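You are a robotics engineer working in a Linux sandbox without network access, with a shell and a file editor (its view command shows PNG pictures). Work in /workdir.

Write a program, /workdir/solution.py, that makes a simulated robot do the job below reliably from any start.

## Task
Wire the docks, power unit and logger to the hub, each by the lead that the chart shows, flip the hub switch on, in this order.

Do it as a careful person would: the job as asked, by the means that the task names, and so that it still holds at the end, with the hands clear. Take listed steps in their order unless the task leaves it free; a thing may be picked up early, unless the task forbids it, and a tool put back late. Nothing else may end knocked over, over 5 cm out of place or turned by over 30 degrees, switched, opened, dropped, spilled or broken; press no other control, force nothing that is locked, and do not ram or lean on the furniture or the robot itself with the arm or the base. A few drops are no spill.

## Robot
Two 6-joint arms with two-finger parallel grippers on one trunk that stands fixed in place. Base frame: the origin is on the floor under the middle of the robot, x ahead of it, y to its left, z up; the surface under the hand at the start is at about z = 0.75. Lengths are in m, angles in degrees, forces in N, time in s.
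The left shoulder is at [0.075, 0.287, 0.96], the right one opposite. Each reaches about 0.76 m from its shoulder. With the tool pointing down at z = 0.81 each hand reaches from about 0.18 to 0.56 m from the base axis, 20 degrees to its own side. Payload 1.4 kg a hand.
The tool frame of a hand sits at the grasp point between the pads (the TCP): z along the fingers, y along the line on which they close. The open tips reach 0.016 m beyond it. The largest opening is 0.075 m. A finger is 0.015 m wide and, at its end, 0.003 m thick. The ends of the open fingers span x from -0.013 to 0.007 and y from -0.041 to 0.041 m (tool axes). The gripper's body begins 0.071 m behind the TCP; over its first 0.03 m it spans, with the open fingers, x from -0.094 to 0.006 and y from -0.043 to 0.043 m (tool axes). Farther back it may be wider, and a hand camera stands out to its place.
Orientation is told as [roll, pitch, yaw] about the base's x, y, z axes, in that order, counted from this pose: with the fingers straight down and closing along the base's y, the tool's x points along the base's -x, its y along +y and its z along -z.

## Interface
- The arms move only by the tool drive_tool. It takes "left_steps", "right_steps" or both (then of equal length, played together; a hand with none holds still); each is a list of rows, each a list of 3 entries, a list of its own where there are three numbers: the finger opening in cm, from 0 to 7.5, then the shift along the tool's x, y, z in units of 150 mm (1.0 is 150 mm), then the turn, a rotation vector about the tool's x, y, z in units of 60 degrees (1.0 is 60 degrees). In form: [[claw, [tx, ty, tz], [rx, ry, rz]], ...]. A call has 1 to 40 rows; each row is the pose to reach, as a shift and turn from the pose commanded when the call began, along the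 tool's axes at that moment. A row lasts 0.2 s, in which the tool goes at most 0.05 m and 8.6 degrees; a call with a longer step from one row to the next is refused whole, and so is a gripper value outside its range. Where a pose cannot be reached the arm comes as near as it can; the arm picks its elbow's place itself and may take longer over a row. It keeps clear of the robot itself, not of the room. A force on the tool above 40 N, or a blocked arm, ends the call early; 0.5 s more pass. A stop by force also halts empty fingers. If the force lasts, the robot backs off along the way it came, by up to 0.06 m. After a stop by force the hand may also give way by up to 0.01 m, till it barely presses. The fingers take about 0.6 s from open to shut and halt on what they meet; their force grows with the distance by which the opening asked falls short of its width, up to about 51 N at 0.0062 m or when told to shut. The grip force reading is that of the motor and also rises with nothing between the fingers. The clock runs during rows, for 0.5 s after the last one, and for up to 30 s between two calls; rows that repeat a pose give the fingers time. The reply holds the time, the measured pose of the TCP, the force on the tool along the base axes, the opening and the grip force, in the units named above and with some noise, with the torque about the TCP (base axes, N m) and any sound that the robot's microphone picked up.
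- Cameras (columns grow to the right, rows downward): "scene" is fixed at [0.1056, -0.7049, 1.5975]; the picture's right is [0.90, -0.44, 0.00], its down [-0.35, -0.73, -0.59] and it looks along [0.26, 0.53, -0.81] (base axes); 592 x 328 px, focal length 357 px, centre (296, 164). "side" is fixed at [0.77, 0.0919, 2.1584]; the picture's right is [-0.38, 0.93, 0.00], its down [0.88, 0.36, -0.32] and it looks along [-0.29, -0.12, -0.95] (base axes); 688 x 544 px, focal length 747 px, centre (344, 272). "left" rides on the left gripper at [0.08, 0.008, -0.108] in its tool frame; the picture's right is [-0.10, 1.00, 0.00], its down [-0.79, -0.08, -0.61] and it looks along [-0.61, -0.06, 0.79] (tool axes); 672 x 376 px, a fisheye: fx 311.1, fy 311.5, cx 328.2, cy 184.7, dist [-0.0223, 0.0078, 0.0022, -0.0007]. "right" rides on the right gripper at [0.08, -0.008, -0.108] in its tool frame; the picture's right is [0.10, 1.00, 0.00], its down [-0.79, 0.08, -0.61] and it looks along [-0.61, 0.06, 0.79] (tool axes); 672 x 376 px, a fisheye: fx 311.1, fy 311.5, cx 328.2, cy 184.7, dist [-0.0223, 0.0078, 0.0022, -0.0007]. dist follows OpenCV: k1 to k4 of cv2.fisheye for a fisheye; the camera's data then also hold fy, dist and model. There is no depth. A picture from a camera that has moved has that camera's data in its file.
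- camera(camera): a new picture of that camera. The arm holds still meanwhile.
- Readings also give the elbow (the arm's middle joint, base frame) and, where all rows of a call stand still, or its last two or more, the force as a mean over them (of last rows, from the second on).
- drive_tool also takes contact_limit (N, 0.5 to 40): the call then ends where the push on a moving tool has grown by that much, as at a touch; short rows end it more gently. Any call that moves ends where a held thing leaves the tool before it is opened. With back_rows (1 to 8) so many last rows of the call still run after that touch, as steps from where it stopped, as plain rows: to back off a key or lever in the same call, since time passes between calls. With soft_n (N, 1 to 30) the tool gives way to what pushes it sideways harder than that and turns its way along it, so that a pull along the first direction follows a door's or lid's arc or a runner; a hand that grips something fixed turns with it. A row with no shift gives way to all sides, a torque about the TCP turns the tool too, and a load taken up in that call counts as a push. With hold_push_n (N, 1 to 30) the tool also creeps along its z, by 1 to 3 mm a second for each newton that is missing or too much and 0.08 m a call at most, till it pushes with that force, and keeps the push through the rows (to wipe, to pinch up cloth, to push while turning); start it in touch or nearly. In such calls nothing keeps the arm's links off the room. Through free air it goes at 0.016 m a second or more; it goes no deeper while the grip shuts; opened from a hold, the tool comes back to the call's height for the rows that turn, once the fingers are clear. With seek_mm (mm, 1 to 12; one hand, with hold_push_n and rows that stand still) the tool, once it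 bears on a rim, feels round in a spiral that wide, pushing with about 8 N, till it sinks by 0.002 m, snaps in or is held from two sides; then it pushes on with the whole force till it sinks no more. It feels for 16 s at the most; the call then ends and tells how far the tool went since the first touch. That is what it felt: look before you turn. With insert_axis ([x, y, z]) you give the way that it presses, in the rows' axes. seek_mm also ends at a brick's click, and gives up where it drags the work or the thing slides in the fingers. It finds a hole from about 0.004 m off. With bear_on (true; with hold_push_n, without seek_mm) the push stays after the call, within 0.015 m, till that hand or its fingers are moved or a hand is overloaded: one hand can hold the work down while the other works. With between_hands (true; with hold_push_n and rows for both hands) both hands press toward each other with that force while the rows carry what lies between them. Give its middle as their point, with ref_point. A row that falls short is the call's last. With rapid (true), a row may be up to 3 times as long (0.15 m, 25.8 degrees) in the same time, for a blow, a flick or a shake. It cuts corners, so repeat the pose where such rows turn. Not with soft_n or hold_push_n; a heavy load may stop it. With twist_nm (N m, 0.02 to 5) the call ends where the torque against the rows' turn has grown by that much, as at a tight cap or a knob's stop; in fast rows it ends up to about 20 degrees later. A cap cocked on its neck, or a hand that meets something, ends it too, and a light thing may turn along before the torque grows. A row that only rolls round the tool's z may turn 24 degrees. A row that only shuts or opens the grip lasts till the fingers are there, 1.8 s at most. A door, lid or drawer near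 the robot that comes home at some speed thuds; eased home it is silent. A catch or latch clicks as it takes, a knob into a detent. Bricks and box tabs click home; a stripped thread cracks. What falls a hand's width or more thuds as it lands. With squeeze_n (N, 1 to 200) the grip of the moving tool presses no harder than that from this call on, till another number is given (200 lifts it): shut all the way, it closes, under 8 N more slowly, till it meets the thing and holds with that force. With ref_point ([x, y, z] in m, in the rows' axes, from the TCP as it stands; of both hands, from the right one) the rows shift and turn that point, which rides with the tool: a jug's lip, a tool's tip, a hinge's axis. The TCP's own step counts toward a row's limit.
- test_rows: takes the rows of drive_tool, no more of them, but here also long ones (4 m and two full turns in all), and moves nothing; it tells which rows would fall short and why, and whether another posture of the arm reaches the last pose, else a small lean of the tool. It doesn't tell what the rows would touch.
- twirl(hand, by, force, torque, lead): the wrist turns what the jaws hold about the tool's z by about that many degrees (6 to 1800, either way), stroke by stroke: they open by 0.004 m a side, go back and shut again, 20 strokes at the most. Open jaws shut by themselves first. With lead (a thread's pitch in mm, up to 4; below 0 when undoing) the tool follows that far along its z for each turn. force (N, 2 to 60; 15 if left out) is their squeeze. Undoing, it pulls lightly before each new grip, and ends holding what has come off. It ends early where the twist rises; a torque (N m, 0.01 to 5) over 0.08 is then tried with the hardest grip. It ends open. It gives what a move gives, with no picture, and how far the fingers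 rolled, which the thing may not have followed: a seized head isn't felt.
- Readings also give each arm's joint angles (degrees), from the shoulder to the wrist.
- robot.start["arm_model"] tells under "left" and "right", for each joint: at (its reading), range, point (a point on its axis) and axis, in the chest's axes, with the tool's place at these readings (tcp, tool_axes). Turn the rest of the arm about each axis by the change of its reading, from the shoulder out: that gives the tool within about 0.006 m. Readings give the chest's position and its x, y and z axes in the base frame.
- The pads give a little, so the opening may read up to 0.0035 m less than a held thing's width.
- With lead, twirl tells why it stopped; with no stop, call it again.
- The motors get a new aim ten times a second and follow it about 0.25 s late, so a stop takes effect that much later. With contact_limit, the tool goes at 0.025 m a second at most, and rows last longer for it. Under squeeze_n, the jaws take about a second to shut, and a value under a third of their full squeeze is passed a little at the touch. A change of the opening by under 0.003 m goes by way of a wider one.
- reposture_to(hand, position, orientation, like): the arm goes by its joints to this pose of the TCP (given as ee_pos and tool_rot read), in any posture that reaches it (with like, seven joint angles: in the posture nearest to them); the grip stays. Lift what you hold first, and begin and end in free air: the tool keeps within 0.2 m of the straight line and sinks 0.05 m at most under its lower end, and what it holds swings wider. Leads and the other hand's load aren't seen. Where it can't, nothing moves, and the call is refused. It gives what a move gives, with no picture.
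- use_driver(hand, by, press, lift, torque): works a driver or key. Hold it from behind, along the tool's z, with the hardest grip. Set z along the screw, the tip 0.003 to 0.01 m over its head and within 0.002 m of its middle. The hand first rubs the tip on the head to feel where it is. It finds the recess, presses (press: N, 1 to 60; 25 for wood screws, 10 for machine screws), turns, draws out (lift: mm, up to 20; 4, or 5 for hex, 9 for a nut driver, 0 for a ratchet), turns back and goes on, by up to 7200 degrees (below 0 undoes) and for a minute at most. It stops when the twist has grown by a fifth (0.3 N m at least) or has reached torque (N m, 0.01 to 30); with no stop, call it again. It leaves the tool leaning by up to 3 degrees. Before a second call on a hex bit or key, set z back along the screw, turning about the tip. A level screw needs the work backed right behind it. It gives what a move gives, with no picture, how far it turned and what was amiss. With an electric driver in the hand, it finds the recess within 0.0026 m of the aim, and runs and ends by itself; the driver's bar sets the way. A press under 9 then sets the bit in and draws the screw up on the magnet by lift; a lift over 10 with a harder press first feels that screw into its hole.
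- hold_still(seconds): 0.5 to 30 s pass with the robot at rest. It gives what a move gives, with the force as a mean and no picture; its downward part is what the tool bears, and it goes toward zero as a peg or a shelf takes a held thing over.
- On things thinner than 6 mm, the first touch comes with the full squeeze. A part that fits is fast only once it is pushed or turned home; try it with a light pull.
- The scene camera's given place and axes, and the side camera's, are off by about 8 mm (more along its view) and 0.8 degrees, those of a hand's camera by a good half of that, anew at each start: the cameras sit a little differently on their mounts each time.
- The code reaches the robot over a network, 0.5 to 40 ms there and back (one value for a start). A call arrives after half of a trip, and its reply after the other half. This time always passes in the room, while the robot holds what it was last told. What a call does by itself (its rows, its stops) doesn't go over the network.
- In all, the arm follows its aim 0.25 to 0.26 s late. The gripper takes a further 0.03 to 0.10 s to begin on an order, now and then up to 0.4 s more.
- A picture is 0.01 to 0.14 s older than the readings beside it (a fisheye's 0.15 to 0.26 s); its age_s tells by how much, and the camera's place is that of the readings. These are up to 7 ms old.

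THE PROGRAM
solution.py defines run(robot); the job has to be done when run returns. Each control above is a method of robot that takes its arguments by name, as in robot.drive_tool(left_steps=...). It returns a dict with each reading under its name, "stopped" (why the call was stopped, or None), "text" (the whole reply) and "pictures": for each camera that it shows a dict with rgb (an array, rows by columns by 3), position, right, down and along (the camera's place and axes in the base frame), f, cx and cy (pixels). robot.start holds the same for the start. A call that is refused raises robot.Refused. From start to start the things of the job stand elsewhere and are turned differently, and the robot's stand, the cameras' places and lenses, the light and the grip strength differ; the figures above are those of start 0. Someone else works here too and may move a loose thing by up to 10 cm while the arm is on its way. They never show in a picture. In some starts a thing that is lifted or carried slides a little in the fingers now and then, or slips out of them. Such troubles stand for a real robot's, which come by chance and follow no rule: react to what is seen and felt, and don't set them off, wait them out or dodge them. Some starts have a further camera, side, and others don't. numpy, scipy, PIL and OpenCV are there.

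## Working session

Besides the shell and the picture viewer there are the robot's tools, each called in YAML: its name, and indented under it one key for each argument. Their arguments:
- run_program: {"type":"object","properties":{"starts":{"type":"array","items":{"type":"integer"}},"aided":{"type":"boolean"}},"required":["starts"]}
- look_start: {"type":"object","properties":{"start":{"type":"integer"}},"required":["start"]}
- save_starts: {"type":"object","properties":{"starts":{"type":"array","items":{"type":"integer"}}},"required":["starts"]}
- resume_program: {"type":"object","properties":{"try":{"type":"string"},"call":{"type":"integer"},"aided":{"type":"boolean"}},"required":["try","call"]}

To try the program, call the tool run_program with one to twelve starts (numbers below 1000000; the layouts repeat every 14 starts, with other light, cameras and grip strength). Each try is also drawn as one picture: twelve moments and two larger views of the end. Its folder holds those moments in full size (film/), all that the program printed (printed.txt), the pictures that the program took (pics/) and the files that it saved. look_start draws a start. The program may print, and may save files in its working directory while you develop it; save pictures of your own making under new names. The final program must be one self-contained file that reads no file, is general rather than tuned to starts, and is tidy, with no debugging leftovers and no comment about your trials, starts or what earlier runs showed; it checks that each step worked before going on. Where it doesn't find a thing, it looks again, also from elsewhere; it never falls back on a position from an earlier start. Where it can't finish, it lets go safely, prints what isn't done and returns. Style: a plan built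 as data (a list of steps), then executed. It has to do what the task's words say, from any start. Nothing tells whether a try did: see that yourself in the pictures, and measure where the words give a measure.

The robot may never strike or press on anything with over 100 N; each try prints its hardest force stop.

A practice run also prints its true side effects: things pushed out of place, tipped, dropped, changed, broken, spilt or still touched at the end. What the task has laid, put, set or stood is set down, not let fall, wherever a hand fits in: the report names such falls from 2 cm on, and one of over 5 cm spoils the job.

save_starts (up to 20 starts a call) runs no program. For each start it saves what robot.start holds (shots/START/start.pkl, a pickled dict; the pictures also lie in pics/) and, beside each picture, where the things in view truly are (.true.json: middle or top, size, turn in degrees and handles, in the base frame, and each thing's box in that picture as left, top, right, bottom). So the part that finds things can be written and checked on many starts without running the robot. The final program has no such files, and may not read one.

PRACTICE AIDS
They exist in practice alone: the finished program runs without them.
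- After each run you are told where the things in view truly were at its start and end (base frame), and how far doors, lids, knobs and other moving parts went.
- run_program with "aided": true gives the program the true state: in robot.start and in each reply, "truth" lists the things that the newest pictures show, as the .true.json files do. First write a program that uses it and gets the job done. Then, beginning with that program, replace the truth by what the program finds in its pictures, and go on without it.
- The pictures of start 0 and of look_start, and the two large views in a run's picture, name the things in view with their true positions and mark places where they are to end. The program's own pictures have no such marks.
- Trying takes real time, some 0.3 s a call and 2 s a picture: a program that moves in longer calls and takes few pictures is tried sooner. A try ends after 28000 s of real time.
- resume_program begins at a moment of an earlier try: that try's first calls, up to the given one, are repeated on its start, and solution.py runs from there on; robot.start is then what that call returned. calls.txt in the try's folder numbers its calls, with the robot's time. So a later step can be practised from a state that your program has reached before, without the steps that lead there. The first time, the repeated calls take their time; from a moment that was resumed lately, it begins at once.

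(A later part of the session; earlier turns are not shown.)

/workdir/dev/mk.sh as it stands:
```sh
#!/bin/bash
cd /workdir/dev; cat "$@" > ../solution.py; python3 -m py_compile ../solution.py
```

View /workdir/view/a.png

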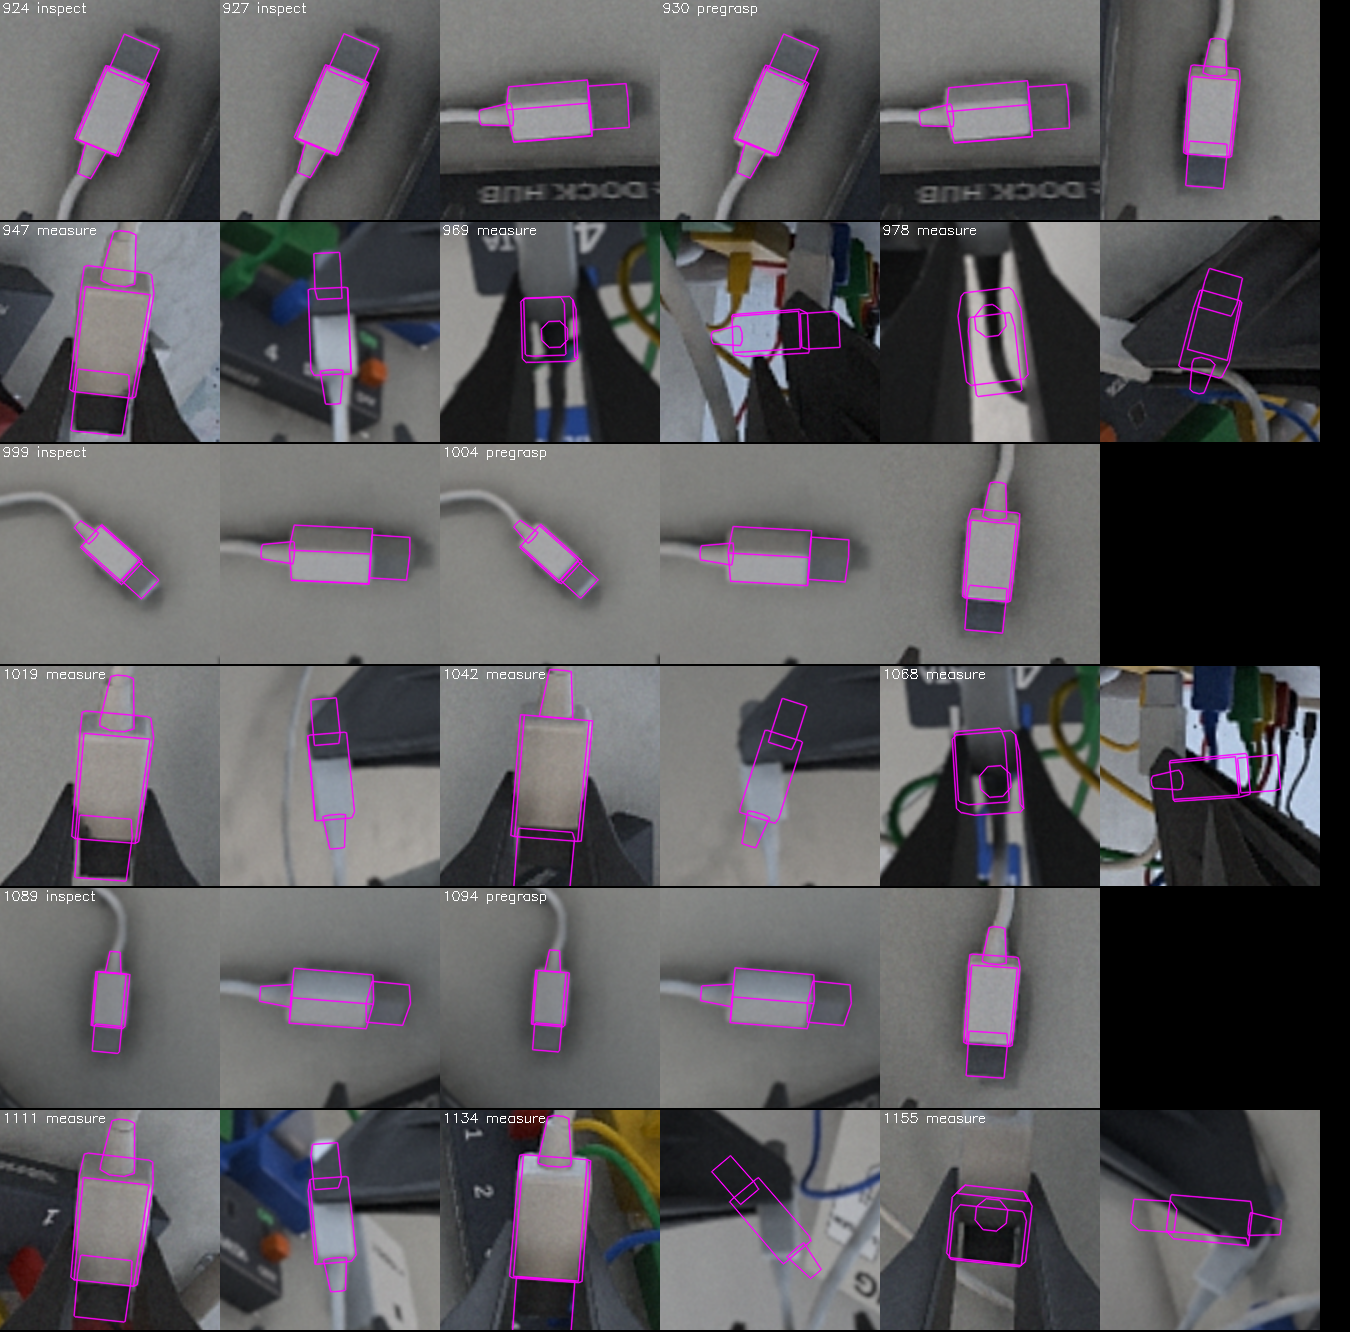

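```bash
cd /workdir && cp -r src bak/src_2 && wc -l src/*.py && cat src/mk.sh && cat src/a_geom.py src/b_picture.py
```

```text
  192 src/a_geom.py
  118 src/b_picture.py
  128 src/c_bench.py
  188 src/d_plug.py
   93 src/dbg.py
  443 src/e_arm.py
  266 src/f_plan.py
  360 src/g_job.py
 1788 total
#!/bin/bash
# mk.sh 'args of develop'
cd /workdir/src; (cat [a-z]_*.py dbg.py; echo "def run(robot):"; echo "    ${2:-pass}"; echo "    develop(robot,$1)") > ../solution.py; python3 -m py_compile ../solution.py
import re
from contextlib import suppress
from functools import lru_cache

import cv2
import numpy as np
from scipy.ndimage import maximum_filter, uniform_filter
from scipy.spatial import ConvexHull
from scipy.spatial.transform import Rotation

X, Y, Z = np.eye(3)
HANDS = ("left", "right")
SIDE = {"left": 1, "right": -1}
OTHER = {"left": "right", "right": "left"}
RANDOM = np.random.default_rng(0)


class Trouble(Exception):
    """A step did not work."""


class Obstructed(Trouble):
    """The robot would be in its own way, so the move was not made."""


# ---------------------------------------------------------------- geometry

def norm(v):
    return np.sqrt(np.einsum("...i,...i", v, v))


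def dot(a, b):
    return np.einsum("...i,...i", a, b)


def unit(v):
    v = np.asarray(v, float)
    return v / np.maximum(norm(v), 1e-12)[..., None]


def spin(vector):
    """The rotation matrix of one rotation vector, or of many."""
    vector = np.asarray(vector, float)
    if vector.ndim == 1:
        return cv2.Rodrigues(vector)[0]
    return Rotation.from_rotvec(vector.reshape(-1, 3)).as_matrix().reshape(vector.shape + (3,))


def about(axis, degrees):
    return spin(np.radians(degrees)[..., None] * axis)


def rotvec(matrix):
    return Rotation.from_matrix(matrix).as_rotvec()


def degrees_between(a, b):
    return np.degrees(np.arccos(np.clip(dot(unit(a), unit(b)), -1, 1)))


class Pose:
    """A rigid placement, or a list of them: origin p, and the axes as the columns of R."""

    def __init__(self, p=(0, 0, 0), R=np.eye(3)):
        p, R = np.asarray(p, float), np.asarray(R, float)
        shape = np.broadcast_shapes(p.shape[:-1], R.shape[:-2])
        self.p, self.R = np.broadcast_to(p, shape + (3,)), np.broadcast_to(R, shape + (3, 3))
        self.x, self.y, self.z = (self.R[..., k] for k in range(3))

    @staticmethod
    def from_axes(p, x, z):
        z = unit(z)
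        x = unit(x - dot(x, z)[..., None] * z)
        return Pose(p, np.stack([x, np.cross(z, x), z], -1))

    @staticmethod
    def join(poses):
        return Pose(np.concatenate([a.p.reshape(-1, 3) for a in poses]),
                    np.concatenate([a.R.reshape(-1, 3, 3) for a in poses]))

    def __getitem__(self, index):
        return Pose(self.p[index], self.R[index])

    def __len__(self):
        return len(self.p)

    def __matmul__(self, other):
        if isinstance(other, Pose):
            return Pose(self.p + (self.R @ other.p[..., None])[..., 0], self.R @ other.R)
        other = np.asarray(other, float)
        return other @ self.R.swapaxes(-1, -2) + (self.p if other.ndim == 1 else self.p[..., None, :])

    def inv(self):
        back = self.R.swapaxes(-1, -2)
        return Pose(-(back @ self.p[..., None])[..., 0], back)

    def shifted(self, offset):
        return Pose(self.p + offset, self.R)

    def backed(self, distance):
        return self.shifted(-np.asarray(distance)[..., None] * self.z)

    def turned(self, turn, point):
        """Turned about one of its own points; the turn is in the outer axes."""
        return Pose(self @ point - turn @ self.R @ point, turn @ self.R)

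    def angle_to(self, other):
        return np.degrees(np.arccos(np.clip(((self.R * other.R).sum((-1, -2)) - 1) / 2, -1, 1)))

    def nudged(self, twist):
        return Pose(self.p + twist[..., :3], spin(twist[..., 3:]) @ self.R)

    def minus(self, other):
        return np.concatenate([self.p - other.p, rotvec(self.R @ other.R.swapaxes(-1, -2))], -1)


def anneal(score, doubt, rounds=12, count=300, first=None):
    """The vector near zero, by the covariance doubt, with the best score; and that score.

    score takes many vectors, and how far the search has come, from 0 to 1.
    """
    prior, spread = np.linalg.inv(doubt), doubt
    middle = top = np.zeros(len(doubt))
    for k in range(rounds):
        tries = RANDOM.multivariate_normal(middle, spread, count if k else first or count, check_valid="ignore")
        tries[:2] = middle, top
        scores = score(tries, k / (rounds - 1)) - 0.5 * dot(tries @ prior, tries)
        best = tries[np.argsort(-scores)[:count // 7]]
        top = best[0]
        best = best[np.sort(np.argsort(dot((best - top) @ prior, best - top))[:count // 10])]
        weights = np.linspace(1, 0.1, len(best))
        middle = weights @ best / weights.sum()
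        spread = 0.2 * spread * (k > 0 or not first) + (weights * (best - top).T) @ (best - top) / weights.sum()
    return top, float(scores.max())


DOWN = np.diag([-1.0, 1.0, -1.0])


def tool_axes(yaw, lean):
    """Fingers down, then leaned to point toward the heading yaw."""
    return about(Z, yaw) @ about(Y, -lean) @ DOWN


def box_corners(low, high):
    return np.array([[x, y, z] for x in (low[0], high[0]) for y in (low[1], high[1])
                     for z in (low[2], high[2])], float)


class Solid:
    """A convex body: its faces as planes, and points along its edges."""

    def __init__(self, corners, spacing=0.02):
        hull = ConvexHull(corners)
        self.planes = np.unique(hull.equations.round(6), axis=0)
        ends = {tuple(sorted(face[[k, k - 1]])) for face in hull.simplices for k in range(3)}
        runs = [np.linspace(a, b, int(norm(a - b) / spacing) + 2) for a, b in hull.points[list(ends)]]
        self.points = np.unique(np.concatenate(runs).round(5), axis=0)

    def distance(self, points):
        planes = self.planes.astype(points.dtype)
        return (planes[:, :3] @ points.reshape(-1, 3).T + planes[:, 3:]).max(0).reshape(points.shape[:-1])

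    def hit(self, origin, rays, margin=0.0):
        """How far each ray runs before it enters the body."""
        slope = rays @ self.planes[:, :3].T.astype(rays.dtype) + 1e-9
        reach = (margin - self.planes[:, :3] @ origin - self.planes[:, 3]).astype(rays.dtype) / slope
        enter, leave = np.where(slope < 0, reach, -9).max(-1), np.where(slope > 0, reach, 9).min(-1)
        return np.where((leave > enter) & (enter > 0), enter, 9)


@lru_cache(None)
def box_solid(*box):
    return Solid(box_corners(box[:3], box[3:]))


def box_distance(points, boxes):
    """From each point to the nearest of these upright boxes, each given by two corners."""
    flat = points.reshape(-1, 3).T.astype(np.float32, order="C")
    nearest = np.full(flat.shape[1], 9, np.float32)
    for box in boxes.astype(np.float32)[..., None]:
        out = np.maximum(box[:3] - flat, flat - box[3:])
        np.minimum(nearest, np.sqrt((np.maximum(out, 0) ** 2).sum(0)) + np.minimum(out.max(0), 0), out=nearest)
    return nearest.reshape(points.shape[:-1])


def ball_distance(points, middles, radii):
    """From each point to the nearest of these balls."""
    squares = dot(points, points)[..., None] - 2 * points @ middles.swapaxes(-1, -2) + dot(middles, middles)[..., None, :]
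    return (np.sqrt(np.maximum(squares, 0)) - radii).min(-1)


# ---------------------------------------------------------------- pictures

PAINT = {"table": (125, 125, 118), "red": (150, 30, 30), "yellow": (180, 140, 25), "green": (25, 100, 45),
         "blue": (30, 60, 150), "white": (170, 170, 165), "black": (44, 46, 54)}


def hues(log_rgb):
    """Red against green, yellow against blue, and lightness."""
    r, g, b = np.moveaxis(log_rgb, -1, 0)
    return np.stack([r - g, (r + g) / 2 - b, 0.2 * (r + g + b)], -1).astype(np.float32)


TINT = {name: hues(np.log(np.array(rgb) + 12.0) - np.log(np.array(PAINT["table"]) + 12.0))
        for name, rgb in PAINT.items()}


class Picture:
    """A picture with its lens; pose is the camera's place in the frame worked in."""

    def __init__(self, data):
        self.rgb = np.asarray(data["rgb"])
        axes = np.column_stack([data["right"], data["down"], data["along"]])
        self.given = self.pose = Pose(data["position"], Rotation.from_matrix(axes).as_matrix())
        self.focal = np.array([data["f"], data.get("fy", data["f"])], float)
        self.centre = np.array([data["cx"], data["cy"]], float)
        self.dist = data.get("dist")
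        self.log = cv2.GaussianBlur(np.log(self.rgb.astype(np.float32) + 12), (0, 0), 0.7)
        height, width = self.rgb.shape[:2]
        grid = np.stack(np.meshgrid(np.arange(0, width, 2), np.arange(0, height, 2)), -1)
        self.rays = (self.ray(grid) @ self.pose.R).astype(np.float32)
        inside = ((grid > 2) & (grid < [width - 4, height - 4])).all(-1) & (self.rays[..., 2] > 0.53)
        self.depth = np.where(inside, 9, 0).astype(np.float32)
        self.behind = {colour: ~inside for colour in PAINT}
        self.likeness = lru_cache(None)(self.colour_likeness)
        self.tool = None

    def bend(self, angle):
        a2, k = angle * angle, self.dist
        return 1 + a2 * (k[0] + a2 * (k[1] + a2 * (k[2] + a2 * k[3])))

    def project(self, points, pose=None):
        pose = self.pose if pose is None else pose
        d = (np.asarray(points) - pose.p) @ pose.R
        if self.dist is None:
            return self.centre + self.focal * d[..., :2] / np.maximum(d[..., 2:], 1e-3)
        radius = np.maximum(norm(d[..., :2]), 1e-9)
        angle = np.arctan2(radius, d[..., 2])
        scale = angle * self.bend(np.minimum(angle, 1.4)) / radius
        return self.centre + self.focal * d[..., :2] * scale[..., None]

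    def ray(self, pixels):
        m = (np.asarray(pixels, float) - self.centre) / self.focal
        if self.dist is None:
            return unit(np.concatenate([m, np.ones_like(m[..., :1])], -1)) @ self.pose.R.T
        bent = angle = np.maximum(norm(m), 1e-9)[..., None]
        for _ in range(4):
            angle = bent / self.bend(angle)
        return np.concatenate([m / bent * np.sin(angle), np.cos(angle)], -1) @ self.pose.R.T

    def sample(self, pixels, image=None):
        image = self.log if image is None else image
        flat = pixels.reshape(-1, 2).astype(np.float32)
        grid = np.pad(flat, ((0, 256 - len(flat) % 256), (0, 0))).reshape(-1, 256, 2)
        out = cv2.remap(image, grid, None, cv2.INTER_LINEAR, borderMode=cv2.BORDER_REPLICATE)
        return out.reshape((-1,) + image.shape[2:])[:len(flat)].reshape(pixels.shape[:-1] + image.shape[2:])

    def sees(self, pixels, distance=5.0):
        """Whether the view through these pixels is free for that distance."""
        column, row = np.moveaxis(np.rint(pixels / 2).astype(int), -1, 0)
        return self.depth[row.clip(0, len(self.depth) - 1), column.clip(0, self.depth.shape[1] - 1)] > distance

    def cover(self, solid, place, colours, margin=0.0):
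        """Notes that a solid of these colours stands in the view."""
        camera = place.inv() @ self.pose
        pixels = self.project(solid.points, camera)
        low = np.clip(pixels.min(0) / 2 - 12, 0, 9999).astype(int)
        high = np.clip(pixels.max(0) / 2 + 12, 0, 9999).astype(int)
        window = np.s_[low[1]:high[1], low[0]:high[0]]
        depth = solid.hit(camera.p, self.rays[window] @ camera.R.T.astype(np.float32), margin)
        self.depth[window] = np.minimum(self.depth[window], depth)
        for colour in colours:
            self.behind[colour][window] |= depth < 9

    def colour_likeness(self, colour):
        """For each pixel, from 0 to 1: how much it looks like a lead of this colour."""
        tones = hues(self.log)
        rays = self.rays @ self.pose.R.T
        spot = self.pose.p + rays * self.pose.p[2] / np.maximum(-rays[..., 2:], 1e-3)
        free = self.depth > 5
        table = free & (np.abs(spot[..., 0]) < 0.25) & (np.abs(spot[..., 1]) < 0.5)
        level = np.median(tones[::2, ::2][table if table.sum() > 500 else self.depth > 0], 0)
        plain = np.where(free, tones[::2, ::2, 2], level[2])[::2, ::2]
        plain = cv2.medianBlur(np.clip(128 + 150 * (plain - level[2]), 0, 255).astype(np.uint8), 23)
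        light = tones[..., 2] - level[2] - (cv2.resize(plain, tones.shape[1::-1]) - 128.0) / 150
        chroma = tones[..., :2] - level[:2]
        if colour == "black":
            like = -light / 0.3 - 0.4 - 3 * np.maximum(norm(chroma) - 0.25, 0)
        elif colour == "white":
            like = light / 0.12 - 0.1 - 5 * np.maximum(norm(chroma) - 0.15, 0)
        else:
            tint = TINT[colour][:2] / norm(TINT[colour][:2]) ** 2
            like = 2 * chroma @ tint - 2.5 * np.abs(chroma @ [tint[1], -tint[0]]) - 0.15
        return np.clip(like, 0, 1).astype(np.float32)

    def edge_offsets(self, pixels, normals, reach):
        """How far along its normal each run of pixels lies from an edge, and how clear that is."""
        steps = np.arange(-reach - 1, reach + 1.1, 0.5)
        profile = self.sample(pixels[:, None] + steps[:, None, None] * normals[:, None, None]).mean(2)
        slope, steps = norm(profile[:, 2:] - profile[:, :-2]), steps[1:-1]
        peaks = np.zeros_like(slope)
        peaks[:, 1:-1] = slope[:, 1:-1] * (slope[:, 1:-1] >= np.maximum(slope[:, 2:], slope[:, :-2]))
        best = (np.minimum(peaks, 0.3) * np.exp(-(steps / reach) ** 2)).argmax(1).clip(1, len(steps) - 2)
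        rows = np.arange(len(best))
        before, top, after = (slope[rows, best + k] for k in (-1, 0, 1))
        between = np.clip(0.5 * (before - after) / np.minimum(before - 2 * top + after, -1e-6), -1, 1)
        return steps[best] + 0.5 * between, peaks[rows, best]
```

```bash
cd /workdir && cat src/c_bench.py
```

```text
# ---------------------------------------------------------------- the devices
# The bench frame lies on the table under the middle of the hub's row of sockets, with x
# toward the docks. The devices are screwed down in one set; where it stands is found by sight.

WORK_AREA = np.array([0.46, -0.07, 0.75])  # in the base frame: the search for the bench begins here
BEVEL = 0.0015
DOCK_Y = {"red": 0.15, "yellow": 0.05, "green": -0.05, "blue": -0.15}
UNIT_Y = {"power unit": 0.2755, "logger": -0.2755}
PORT_Y = {"POWER": 0.085, "1": 0.051, "2": 0.017, "3": -0.017, "4": -0.051, "DATA": -0.085}
HUB_TOP, DEVICE_TOP = 0.0267, 0.0255
HOUSINGS = np.array([[-0.0375, -0.1297, 0, 0.0239, 0.1297, HUB_TOP]]
                    + [[0.0554, y - 0.037, 0, 0.0935, y + 0.037, DEVICE_TOP] for y in DOCK_Y.values()]
                    + [[-0.0033, y - 0.038, 0, 0.1054, y + 0.038, DEVICE_TOP] for y in UNIT_Y.values()])
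MICE = np.array([[0.097, y - 0.037, 0, 0.212, y + 0.037, 0.045] for y in DOCK_Y.values()])
DEVICES = np.vstack([HOUSINGS, MICE])
SOCKETS = {**{name: np.array([0, y, HUB_TOP]) for name, y in PORT_Y.items()},
           **{name + " dock": np.array([0.0755, y, DEVICE_TOP]) for name, y in DOCK_Y.items()},
           **{name: np.array([0.0225, y, DEVICE_TOP]) for name, y in UNIT_Y.items()}}
HOUSING_PAINT = ["black", *DOCK_Y, "white", "white"]
KNOB = np.array([-0.018, -0.122, 0, 0.012, -0.108, 0.041])
CHART = np.array([0.21, -0.22, 0, 0.4, 0.22, 0.3])
SHADE = np.array([-0.042, -0.135, 0, 0.06, 0.135, 0.001]), np.array([0.03, -0.19, 0, 0.21, 0.19, 0.001])
FIXTURES = np.vstack([DEVICES, KNOB, CHART, *SHADE])
FIXTURE_PAINT = ([[paint] for paint in HOUSING_PAINT] + [[paint, "white", "black"] for paint in DOCK_Y]
                 + [["red", "yellow"], list(PAINT), ["black"], ["black"]])


def housing_edges():
    """Short pieces of the housings' edges: middle, half length, both faces' normals, weight."""
    pieces = []

    def add(start, end, first, second, weight):
        start, end = (np.array(p) - BEVEL * (first + second) for p in (start, end))
        trim = 0.004 * unit(end - start)
        start, end = start + trim, end - trim
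        count = max(1, round(norm(end - start) / 0.018))
        for k in range(count):
            step = (end - start) / count
            pieces.append([*(start + step * (k + 0.5)), *step / 2, *first, *second, weight])

    for (x0, y0, _, x1, y1, top), paint in zip(HOUSINGS, HOUSING_PAINT):
        add((x0, y0, 0), (x0, y1, 0), -Z, -X, 0.3)
        for x, ahead in ((x0, -X), (x1, X)):
            add((x, y0, top), (x, y1, top), Z, ahead, 1)
        for y, aside in ((y0, -Y), (y1, Y)):
            add((x0, y, top), (x1, y, top), Z, aside, 1)
            add((x0, y, 0), (x0, y, top), aside, -X, 1)
            if paint not in DOCK_Y:
                add((x1, y, 0), (x1, y, top), aside, X, 1)
    return np.array(pieces)


EDGES = housing_edges()


def hidden(points, eye, boxes):
    """Which points these boxes hide from the eye."""
    ray = (eye - points)[:, None] + 1e-9
    a, b = (boxes[:, :3] + 0.002 - points[:, None]) / ray, (boxes[:, 3:] - 0.002 - points[:, None]) / ray
    enter, leave = np.minimum(a, b).max(-1), np.maximum(a, b).min(-1)
    return ((leave > enter) & (leave > 0)).any(1)


def visible_edges(picture):
    middle, half, first, second = np.split(EDGES[:, :12], 4, 1)
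    view = unit(picture.pose.p - middle)
    facing = np.column_stack([(view * first).sum(1), (view * second).sum(1)])
    crease = facing.min(1) > 0
    out = unit(np.cross(half, view))
    out *= np.sign((out * (first + second)).sum(1))[:, None]
    out[crease] = unit(first + second)[crease]
    points = middle + BEVEL * out
    runs = picture.project(points[:, None] + half[:, None] * np.linspace(-0.8, 0.8, 7)[:, None])
    along = runs[:, -1] - runs[:, 0]
    keep = ((facing.max(1) > 0) & (np.abs(facing).min(1) > 0.12) & ~hidden(points, picture.pose.p, DEVICES)
            & (norm(along) > 3) & picture.sees(runs, norm(points - picture.pose.p)[:, None]).all(1))
    weight = EDGES[:, 12] * np.where(crease, 0.6, 1)
    return points[keep], runs[keep], unit(along[keep] @ [[0, 1], [-1, 0]]), weight[keep]


def fit_camera(picture, guess, doubt, reaches):
    """Moves the camera until the housings' edges fall on the picture's.

    guess and doubt are its pose and covariance beforehand. Returns how many pieces agree, what
    share of those in view they are, and the information matrix of what was seen.
    """
    prior = np.linalg.inv(doubt)
    for reach in reaches:
        points, runs, normals, weight = visible_edges(picture)
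        if len(points) < 8:
            return 0, 0.0, np.zeros((6, 6))
        offsets, strength = picture.edge_offsets(runs, normals, reach)
        found = runs[:, 3] + normals * offsets[:, None]
        weight = weight * np.minimum(strength / 0.12, 1) * (strength > 0.04)

        def misfit(pose):
            return ((picture.project(points, pose) - found) * normals).sum(1)

        for scale in np.array([0.6, 0.6, 0.3, 0.3]) * reach:
            miss = misfit(picture.pose)
            moved = picture.pose.nudged(1e-5 * np.eye(6)).inv() @ points
            slope = (dot(picture.project(moved, Pose()) - found, normals) - miss).T / 1e-5
            w = weight / (scale * (1 + (miss / scale) ** 2)) ** 2
            information = slope.T @ (slope * w[:, None])
            pull = slope.T @ (w * miss) + prior @ picture.pose.minus(guess)
            picture.pose = picture.pose.nudged(-np.linalg.solve(information + prior, pull))
    agree = int(((np.abs(misfit(picture.pose)) < 0.8) & (weight > 0)).sum())
    return agree, agree / len(points), information


def match_bench(picture, doubt):
    """Moves the camera until the housings' tops fall on their colours; returns how well they do."""
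    shares = np.array([[a, b, 1] for a in (0.1, 0.5, 0.9) for b in np.linspace(0.05, 0.95, 6)])
    points = (HOUSINGS[:, None, :3] + shares * (HOUSINGS[:, None, 3:] - HOUSINGS[:, None, :3])).reshape(-1, 3)
    tints = np.repeat([TINT[paint] for paint in HOUSING_PAINT], len(shares), 0)
    tones = hues(picture.log)
    tones -= np.median(tones[::2, ::2][picture.depth > 5], 0)

    def score(twists, _):
        pixels = picture.project(picture.pose.nudged(twists).inv() @ points, Pose())
        match = np.minimum(dot(picture.sample(pixels, tones), tints) / dot(tints, tints), 0.8) - 0.3
        return 3 * (match * picture.sees(pixels)).sum(-1)

    twist, best = anneal(score, doubt, 14, first=20000)
    picture.pose = picture.pose.nudged(twist)
    return best
```

```bash
cd /workdir && cat src/d_plug.py
```

```text
# ---------------------------------------------------------------- the plugs
# A plug's frame lies in the face of its body from which the metal end stands out. z points
# to the tip, x along the wide side.

BODY = 0.025
MIDDLE = np.array([0, 0, -BODY / 2])
CORD_END = np.array([0, 0, -0.035])
CORD = 0.29
END_FOR_END = Pose(2 * MIDDLE, about(Y, 180))


def prism_edges(width, thickness, bevel, z0, z1, taper=1.0):
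    """The edges of a bevelled bar: both ends, and the normals of the faces on the left and right."""
    x, y = width / 2, thickness / 2
    ring = np.array([[x, y - bevel, 0], [x - bevel, y, 0], [bevel - x, y, 0], [-x, y - bevel, 0]])
    ring, after = np.vstack([ring, -ring]), np.roll(np.arange(8), -1)
    low, high = taper * ring + z0 * Z, ring + z1 * Z
    faces, caps = unit(np.cross(low[after] - low, high - low)), np.tile(Z, (8, 1))
    return np.concatenate([np.stack(edges, 1) for edges in ((low[after], high[after], faces, faces[after]),
                                                            (high, high[after], caps, faces),
                                                            (low, low[after], faces, -caps))])


class Plug:
    """A kind of plug: width, thickness and bevel of its body and its metal end, and that end's length."""

    def __init__(self, name, body, metal, length):
        self.name, self.size, self.tip, self.round = name, np.array(body[:2]), length * Z, body[0] == body[1]
        parts = [prism_edges(*body, -BODY, 0), prism_edges(0.007, 0.007, 0.002, CORD_END[2], -BODY, 0.65),
                 prism_edges(*metal, 0, length)]
        self.edges, self.part = np.concatenate(parts), np.repeat([0, 1, 2], 24)
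        self.corners, self.ends = np.unique(self.edges[:, :2].reshape(-1, 3).round(6), axis=0, return_inverse=True)
        self.crease = (np.abs(self.edges[:, 2:, 1]).max(1) > 0.9) & (self.part == 0) & (not self.round)
        self.body = np.array([[*-self.size / 2, -BODY], [*self.size / 2, 0]])
        self.metal = np.array([[x * metal[0], 0, z * length] for x in (-0.3, 0, 0.3) for z in (0.2, 0.4, 0.6, 0.85)])


USB_A = Plug("USB-A", (0.0158, 0.0086, 0.0007), (0.012, 0.0045, 0.0003), 0.0095)
USB_C = Plug("USB-C", (0.0127, 0.008, 0.0006), (0.0085, 0.0028, 0.0008), 0.007)
USB_B = Plug("USB-B", (0.0147, 0.012, 0.0008), (0.012, 0.008, 0.0003), 0.012)
BARREL = Plug("barrel", (0.0107, 0.0107, 0.0031), (0.0053, 0.0053, 0.0015), 0.010)


class View:
    """A picture made ready to judge poses of a plug near a place, in the frame that origin is the pose of."""

    def __init__(self, picture, colour, place, origin=Pose(), slack=0.0007):
        self.picture, self.camera = picture, origin.inv() @ picture.pose
        self.distance = norm(place - self.camera.p)
        scale = picture.focal[0] / self.distance
        self.slack = slack * scale
        behind, covered = (cv2.resize(mask.astype(np.uint8), picture.log.shape[1::-1], interpolation=cv2.INTER_NEAREST) > 0
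                           for mask in (picture.behind[colour], picture.depth < self.distance + 0.01))
        like = picture.likeness(colour) - 0.5
        block = np.ones((int(0.012 * scale) * 2 + 3,) * 2, np.uint8)
        behind |= cv2.morphologyEx((like > -0.2).astype(np.uint8), cv2.MORPH_OPEN, block) > 0
        known = ~np.where(like > 0, behind, covered)
        self.like = like * known
        self.weight, self.vivid = 0.1 if colour == "white" else 0.2, colour in DOCK_Y
        amounts = np.dstack([self.like, known, np.ones_like(like)])
        self.sums = (np.cumsum(amounts, 1) - amounts / 2).astype(np.float32)
        self.layers = np.dstack([picture.log, ~covered]).astype(np.float32)

    def evidence(self, plug, poses, shifts=0.0, blur=1.0):
        """For each pose: colour in the outline, its area in view, colour on the metal, sharp edges and all edges in view."""
        seen = self.camera.inv() @ poses
        eye = seen.inv().p
        corners, metal = ((self.picture.project(seen @ points, Pose()) + shifts).astype(np.float32)
                          for points in (plug.corners, plug.metal))
        left, right = (eye @ plug.edges[:, k].T > dot(plug.edges[:, 0], plug.edges[:, k]) for k in (2, 3))
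        pose, edge = np.nonzero(((left != right) | left & plug.crease) & (seen.p[:, 2:] > 0.08))
        start = corners[pose, plug.ends[2 * edge]]
        run, outline = corners[pose, plug.ends[2 * edge + 1]] - start, right[pose, edge] * 1.0 - left[pose, edge]
        pixels = start[:, None] + run[:, None] * np.linspace(0.1, 0.9, 5, dtype=np.float32)[:, None]

        def total(amount):
            return np.bincount(pose, amount, len(poses))

        middles = np.where([True, False], corners.mean(1)[pose, None], pixels)
        across = self.picture.sample(pixels, self.sums) - self.picture.sample(middles, self.sums)
        inside, plastic = outline * run[:, 1] * across.mean(1).T, plug.part[edge] < 2
        crossings = (plug.body[:, None, None] - plug.metal) / (eye[:, None] - plug.metal + 1e-9)
        enter, leave = crossings.min(0).max(-1), crossings.max(0).min(-1)
        before, behind, like = (leave > enter) & (enter < 0), (leave > enter) & (enter > 0), self.picture.sample(metal, self.like)
        stray = (before * like + self.vivid * ~behind * np.maximum(like, 0)).mean(1) * total(inside[2] * ~plastic)
        aside = (blur * unit(run)[:, None, ::-1] * [1, -1]).astype(np.float32)
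        one, two = (self.picture.sample(pixels + s * aside, self.layers) for s in (1, -1))
        free = one[..., 3] * two[..., 3]
        contrast = norm(np.einsum("nkc,nk->nc", (one - two)[..., :3], free)) / (free.sum(1) + 0.1)
        shown = np.where(outline != 0, 1, 0.4) * np.where(plastic, 1, 1 - behind.mean(1)[pose])
        length = shown * norm(run) * free.mean(1)
        return (total(inside[0] * plastic), total(inside[1] * plastic), stray,
                total(length * contrast / (contrast + 0.2 * blur)), total(length))

    def score(self, plug, poses, shifts=0.0, blur=1.0):
        colour, _, stray, sharp, length = self.evidence(plug, poses, shifts, blur)
        return self.weight * (colour - stray) + 0.6 * (sharp - 0.3 * length)

    def agreement(self, plug, pose):
        """How well the colour fills the outline, from -1 to 1, and how sharp the edges are, from 0 to 1."""
        shifts = 0.5 * np.stack(np.meshgrid(range(-4, 5), range(-4, 5)), -1).reshape(-1, 1, 2)
        poses = pose.shifted(np.zeros((len(shifts), 3)))
        best = self.score(plug, poses, shifts).argmax()
        colour, area, _, sharp, length = (amount[best] for amount in self.evidence(plug, poses, shifts))
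        return 2 * colour / max(area, 30), sharp / max(length, 30)


def fit_plug(plug, views, guess, spread, extra=lambda poses: 0, rounds=14, count=250):
    """The plug's pose near the guess, and its score.

    spread is the doubt of the body's middle along the plug's axes, and about them in degrees.
    """
    def poses(v):
        turn = spin(v[..., 3:6])
        return guess @ Pose(v[..., :3] + MIDDLE - turn @ MIDDLE, turn)

    def score(v, progress):
        tried = poses(v)
        return extra(tried) + sum(view.score(plug, tried, v[:, None, 6 + 2 * k:8 + 2 * k], max(1, 2.5 - 2.5 * progress))
                                  for k, view in enumerate(views))

    turns = np.radians(spread[3:]) * [1, 1, 0.01 if plug.round else 1]
    spread = np.concatenate([spread[:3], turns, np.repeat([view.slack for view in views], 2)])
    best, points = anneal(score, np.diag(spread ** 2), rounds, count, 3 * count)
    return poses(best), points


def resting(plug):
    """A score for lying on the table, most likely flat."""
    def score(poses):
        low = (poses @ plug.corners)[..., 2].min(-1)
        tipped = np.hypot(poses.z[:, 2], poses.x[:, 2] * (not plug.round))
        return 8 * np.exp(-(tipped / 0.1) ** 2 - (low / 0.002) ** 2) - (np.minimum(low, 0) / 0.001) ** 2 - 2 * np.tanh(low / 0.01)
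    return score


def search_plugs(plug, colour, pictures, allowed, most):
    """Plugs of this colour in pictures from above, the likeliest first, each as score and pose."""
    yaws, heights = np.meshgrid(np.arange(0, 360, 20), [plug.size[1] / 2, 0.016, 0.032, 0.05, 0.075, 0.105])
    turns = about(Z, yaws.ravel()) @ about(X, np.where(heights.ravel() > 0.01, 112, 90))
    views = [View(picture, colour, picture.pose.p * [1, 1, 0.1], slack=0.0012) for picture in pictures]
    seeds = []
    for view, picture in zip(views, pictures):
        blobs = uniform_filter(np.maximum(view.like, 0), 7) - uniform_filter(picture.likeness(colour), 25) / 2
        rows, columns = np.nonzero((blobs == maximum_filter(blobs, 15)) & (blobs > 0.03))
        rays = picture.ray(np.column_stack([columns, rows])[np.argsort(-blobs[rows, columns])])
        spots = picture.pose.p + rays[:, None] * ((picture.pose.p[2] - heights.ravel()) / np.maximum(-rays[:, 2:], 0.01))[..., None]
        for spot in spots[allowed(spots).any(1)][:12]:
            poses = Pose(spot - turns @ MIDDLE, turns)[allowed(spot)]
            scores = resting(plug)(poses) + sum(view.score(plug, poses, blur=2) for view in views)
            seeds.append((scores.max(), poses[scores.argmax()]))
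    found = []
    for _, seed in sorted(seeds, key=lambda s: -s[0]):
        if len(found) < most and all(norm(seed @ MIDDLE - pose @ MIDDLE) > 0.015 for _, pose in found):
            fits = [fit_plug(plug, views, start, [0.003, 0.004, 0.003, 12, 12, 20], resting(plug), 9, 150)[::-1]
                    for start in (seed, seed @ END_FOR_END)]
            found.append(max(fits, key=lambda fit: fit[0]))
    return sorted(found, key=lambda fit: -fit[0])


def slack_lead(start, out, end, into):
    """Points along a lead that leaves its two ends in these directions."""
    t, reach = np.linspace(0, 1, 30)[:, None], np.linspace(0.02, 0.25, 24)[:, None, None]
    curves = ((1 - t) ** 3 * start + 3 * t * (1 - t) ** 2 * (start + reach * out)
              + 3 * t * t * (1 - t) * (end + reach * into) + t ** 3 * end)
    curves[..., 2] = np.maximum(curves[..., 2], 0.002)
    return curves[np.abs(norm(np.diff(curves, axis=1)).sum(1) - CORD).argmin()]


def trace_lead(curve, colour, pictures):
    """Bends the curve onto the lead in these pictures."""
    t = np.linspace(0, np.pi, len(curve))[:, None]
    bumps, maps = np.sin(t * [1, 2, 3]) * np.sin(t) ** 0.7, []
    for picture in pictures:
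        view = View(picture, colour, curve.mean(0))
        away = cv2.distanceTransform((view.like < 0.01).astype(np.uint8), cv2.DIST_L2, 3)
        maps.append(np.where(view.like == 0, np.minimum(away, 4), away))

    def score(v, progress):
        curves = curve + bumps @ v.reshape(-1, 3, 3)
        seen = sum(np.exp(-picture.sample(picture.project(curves), away) / (12 - 8 * progress)).sum(-1)
                   for picture, away in zip(pictures, maps))
        stretch = norm(np.diff(curves, axis=1)).sum(1) - CORD
        return seen - (stretch / 0.015) ** 2 + 200 * np.minimum(curves[..., 2], 0).sum(-1)

    bends = anneal(score, np.diag(np.repeat([0.035, 0.02, 0.012], 3) ** 2), 14, 300, 2000)[0]
    return curve + bumps @ bends.reshape(3, 3)
```

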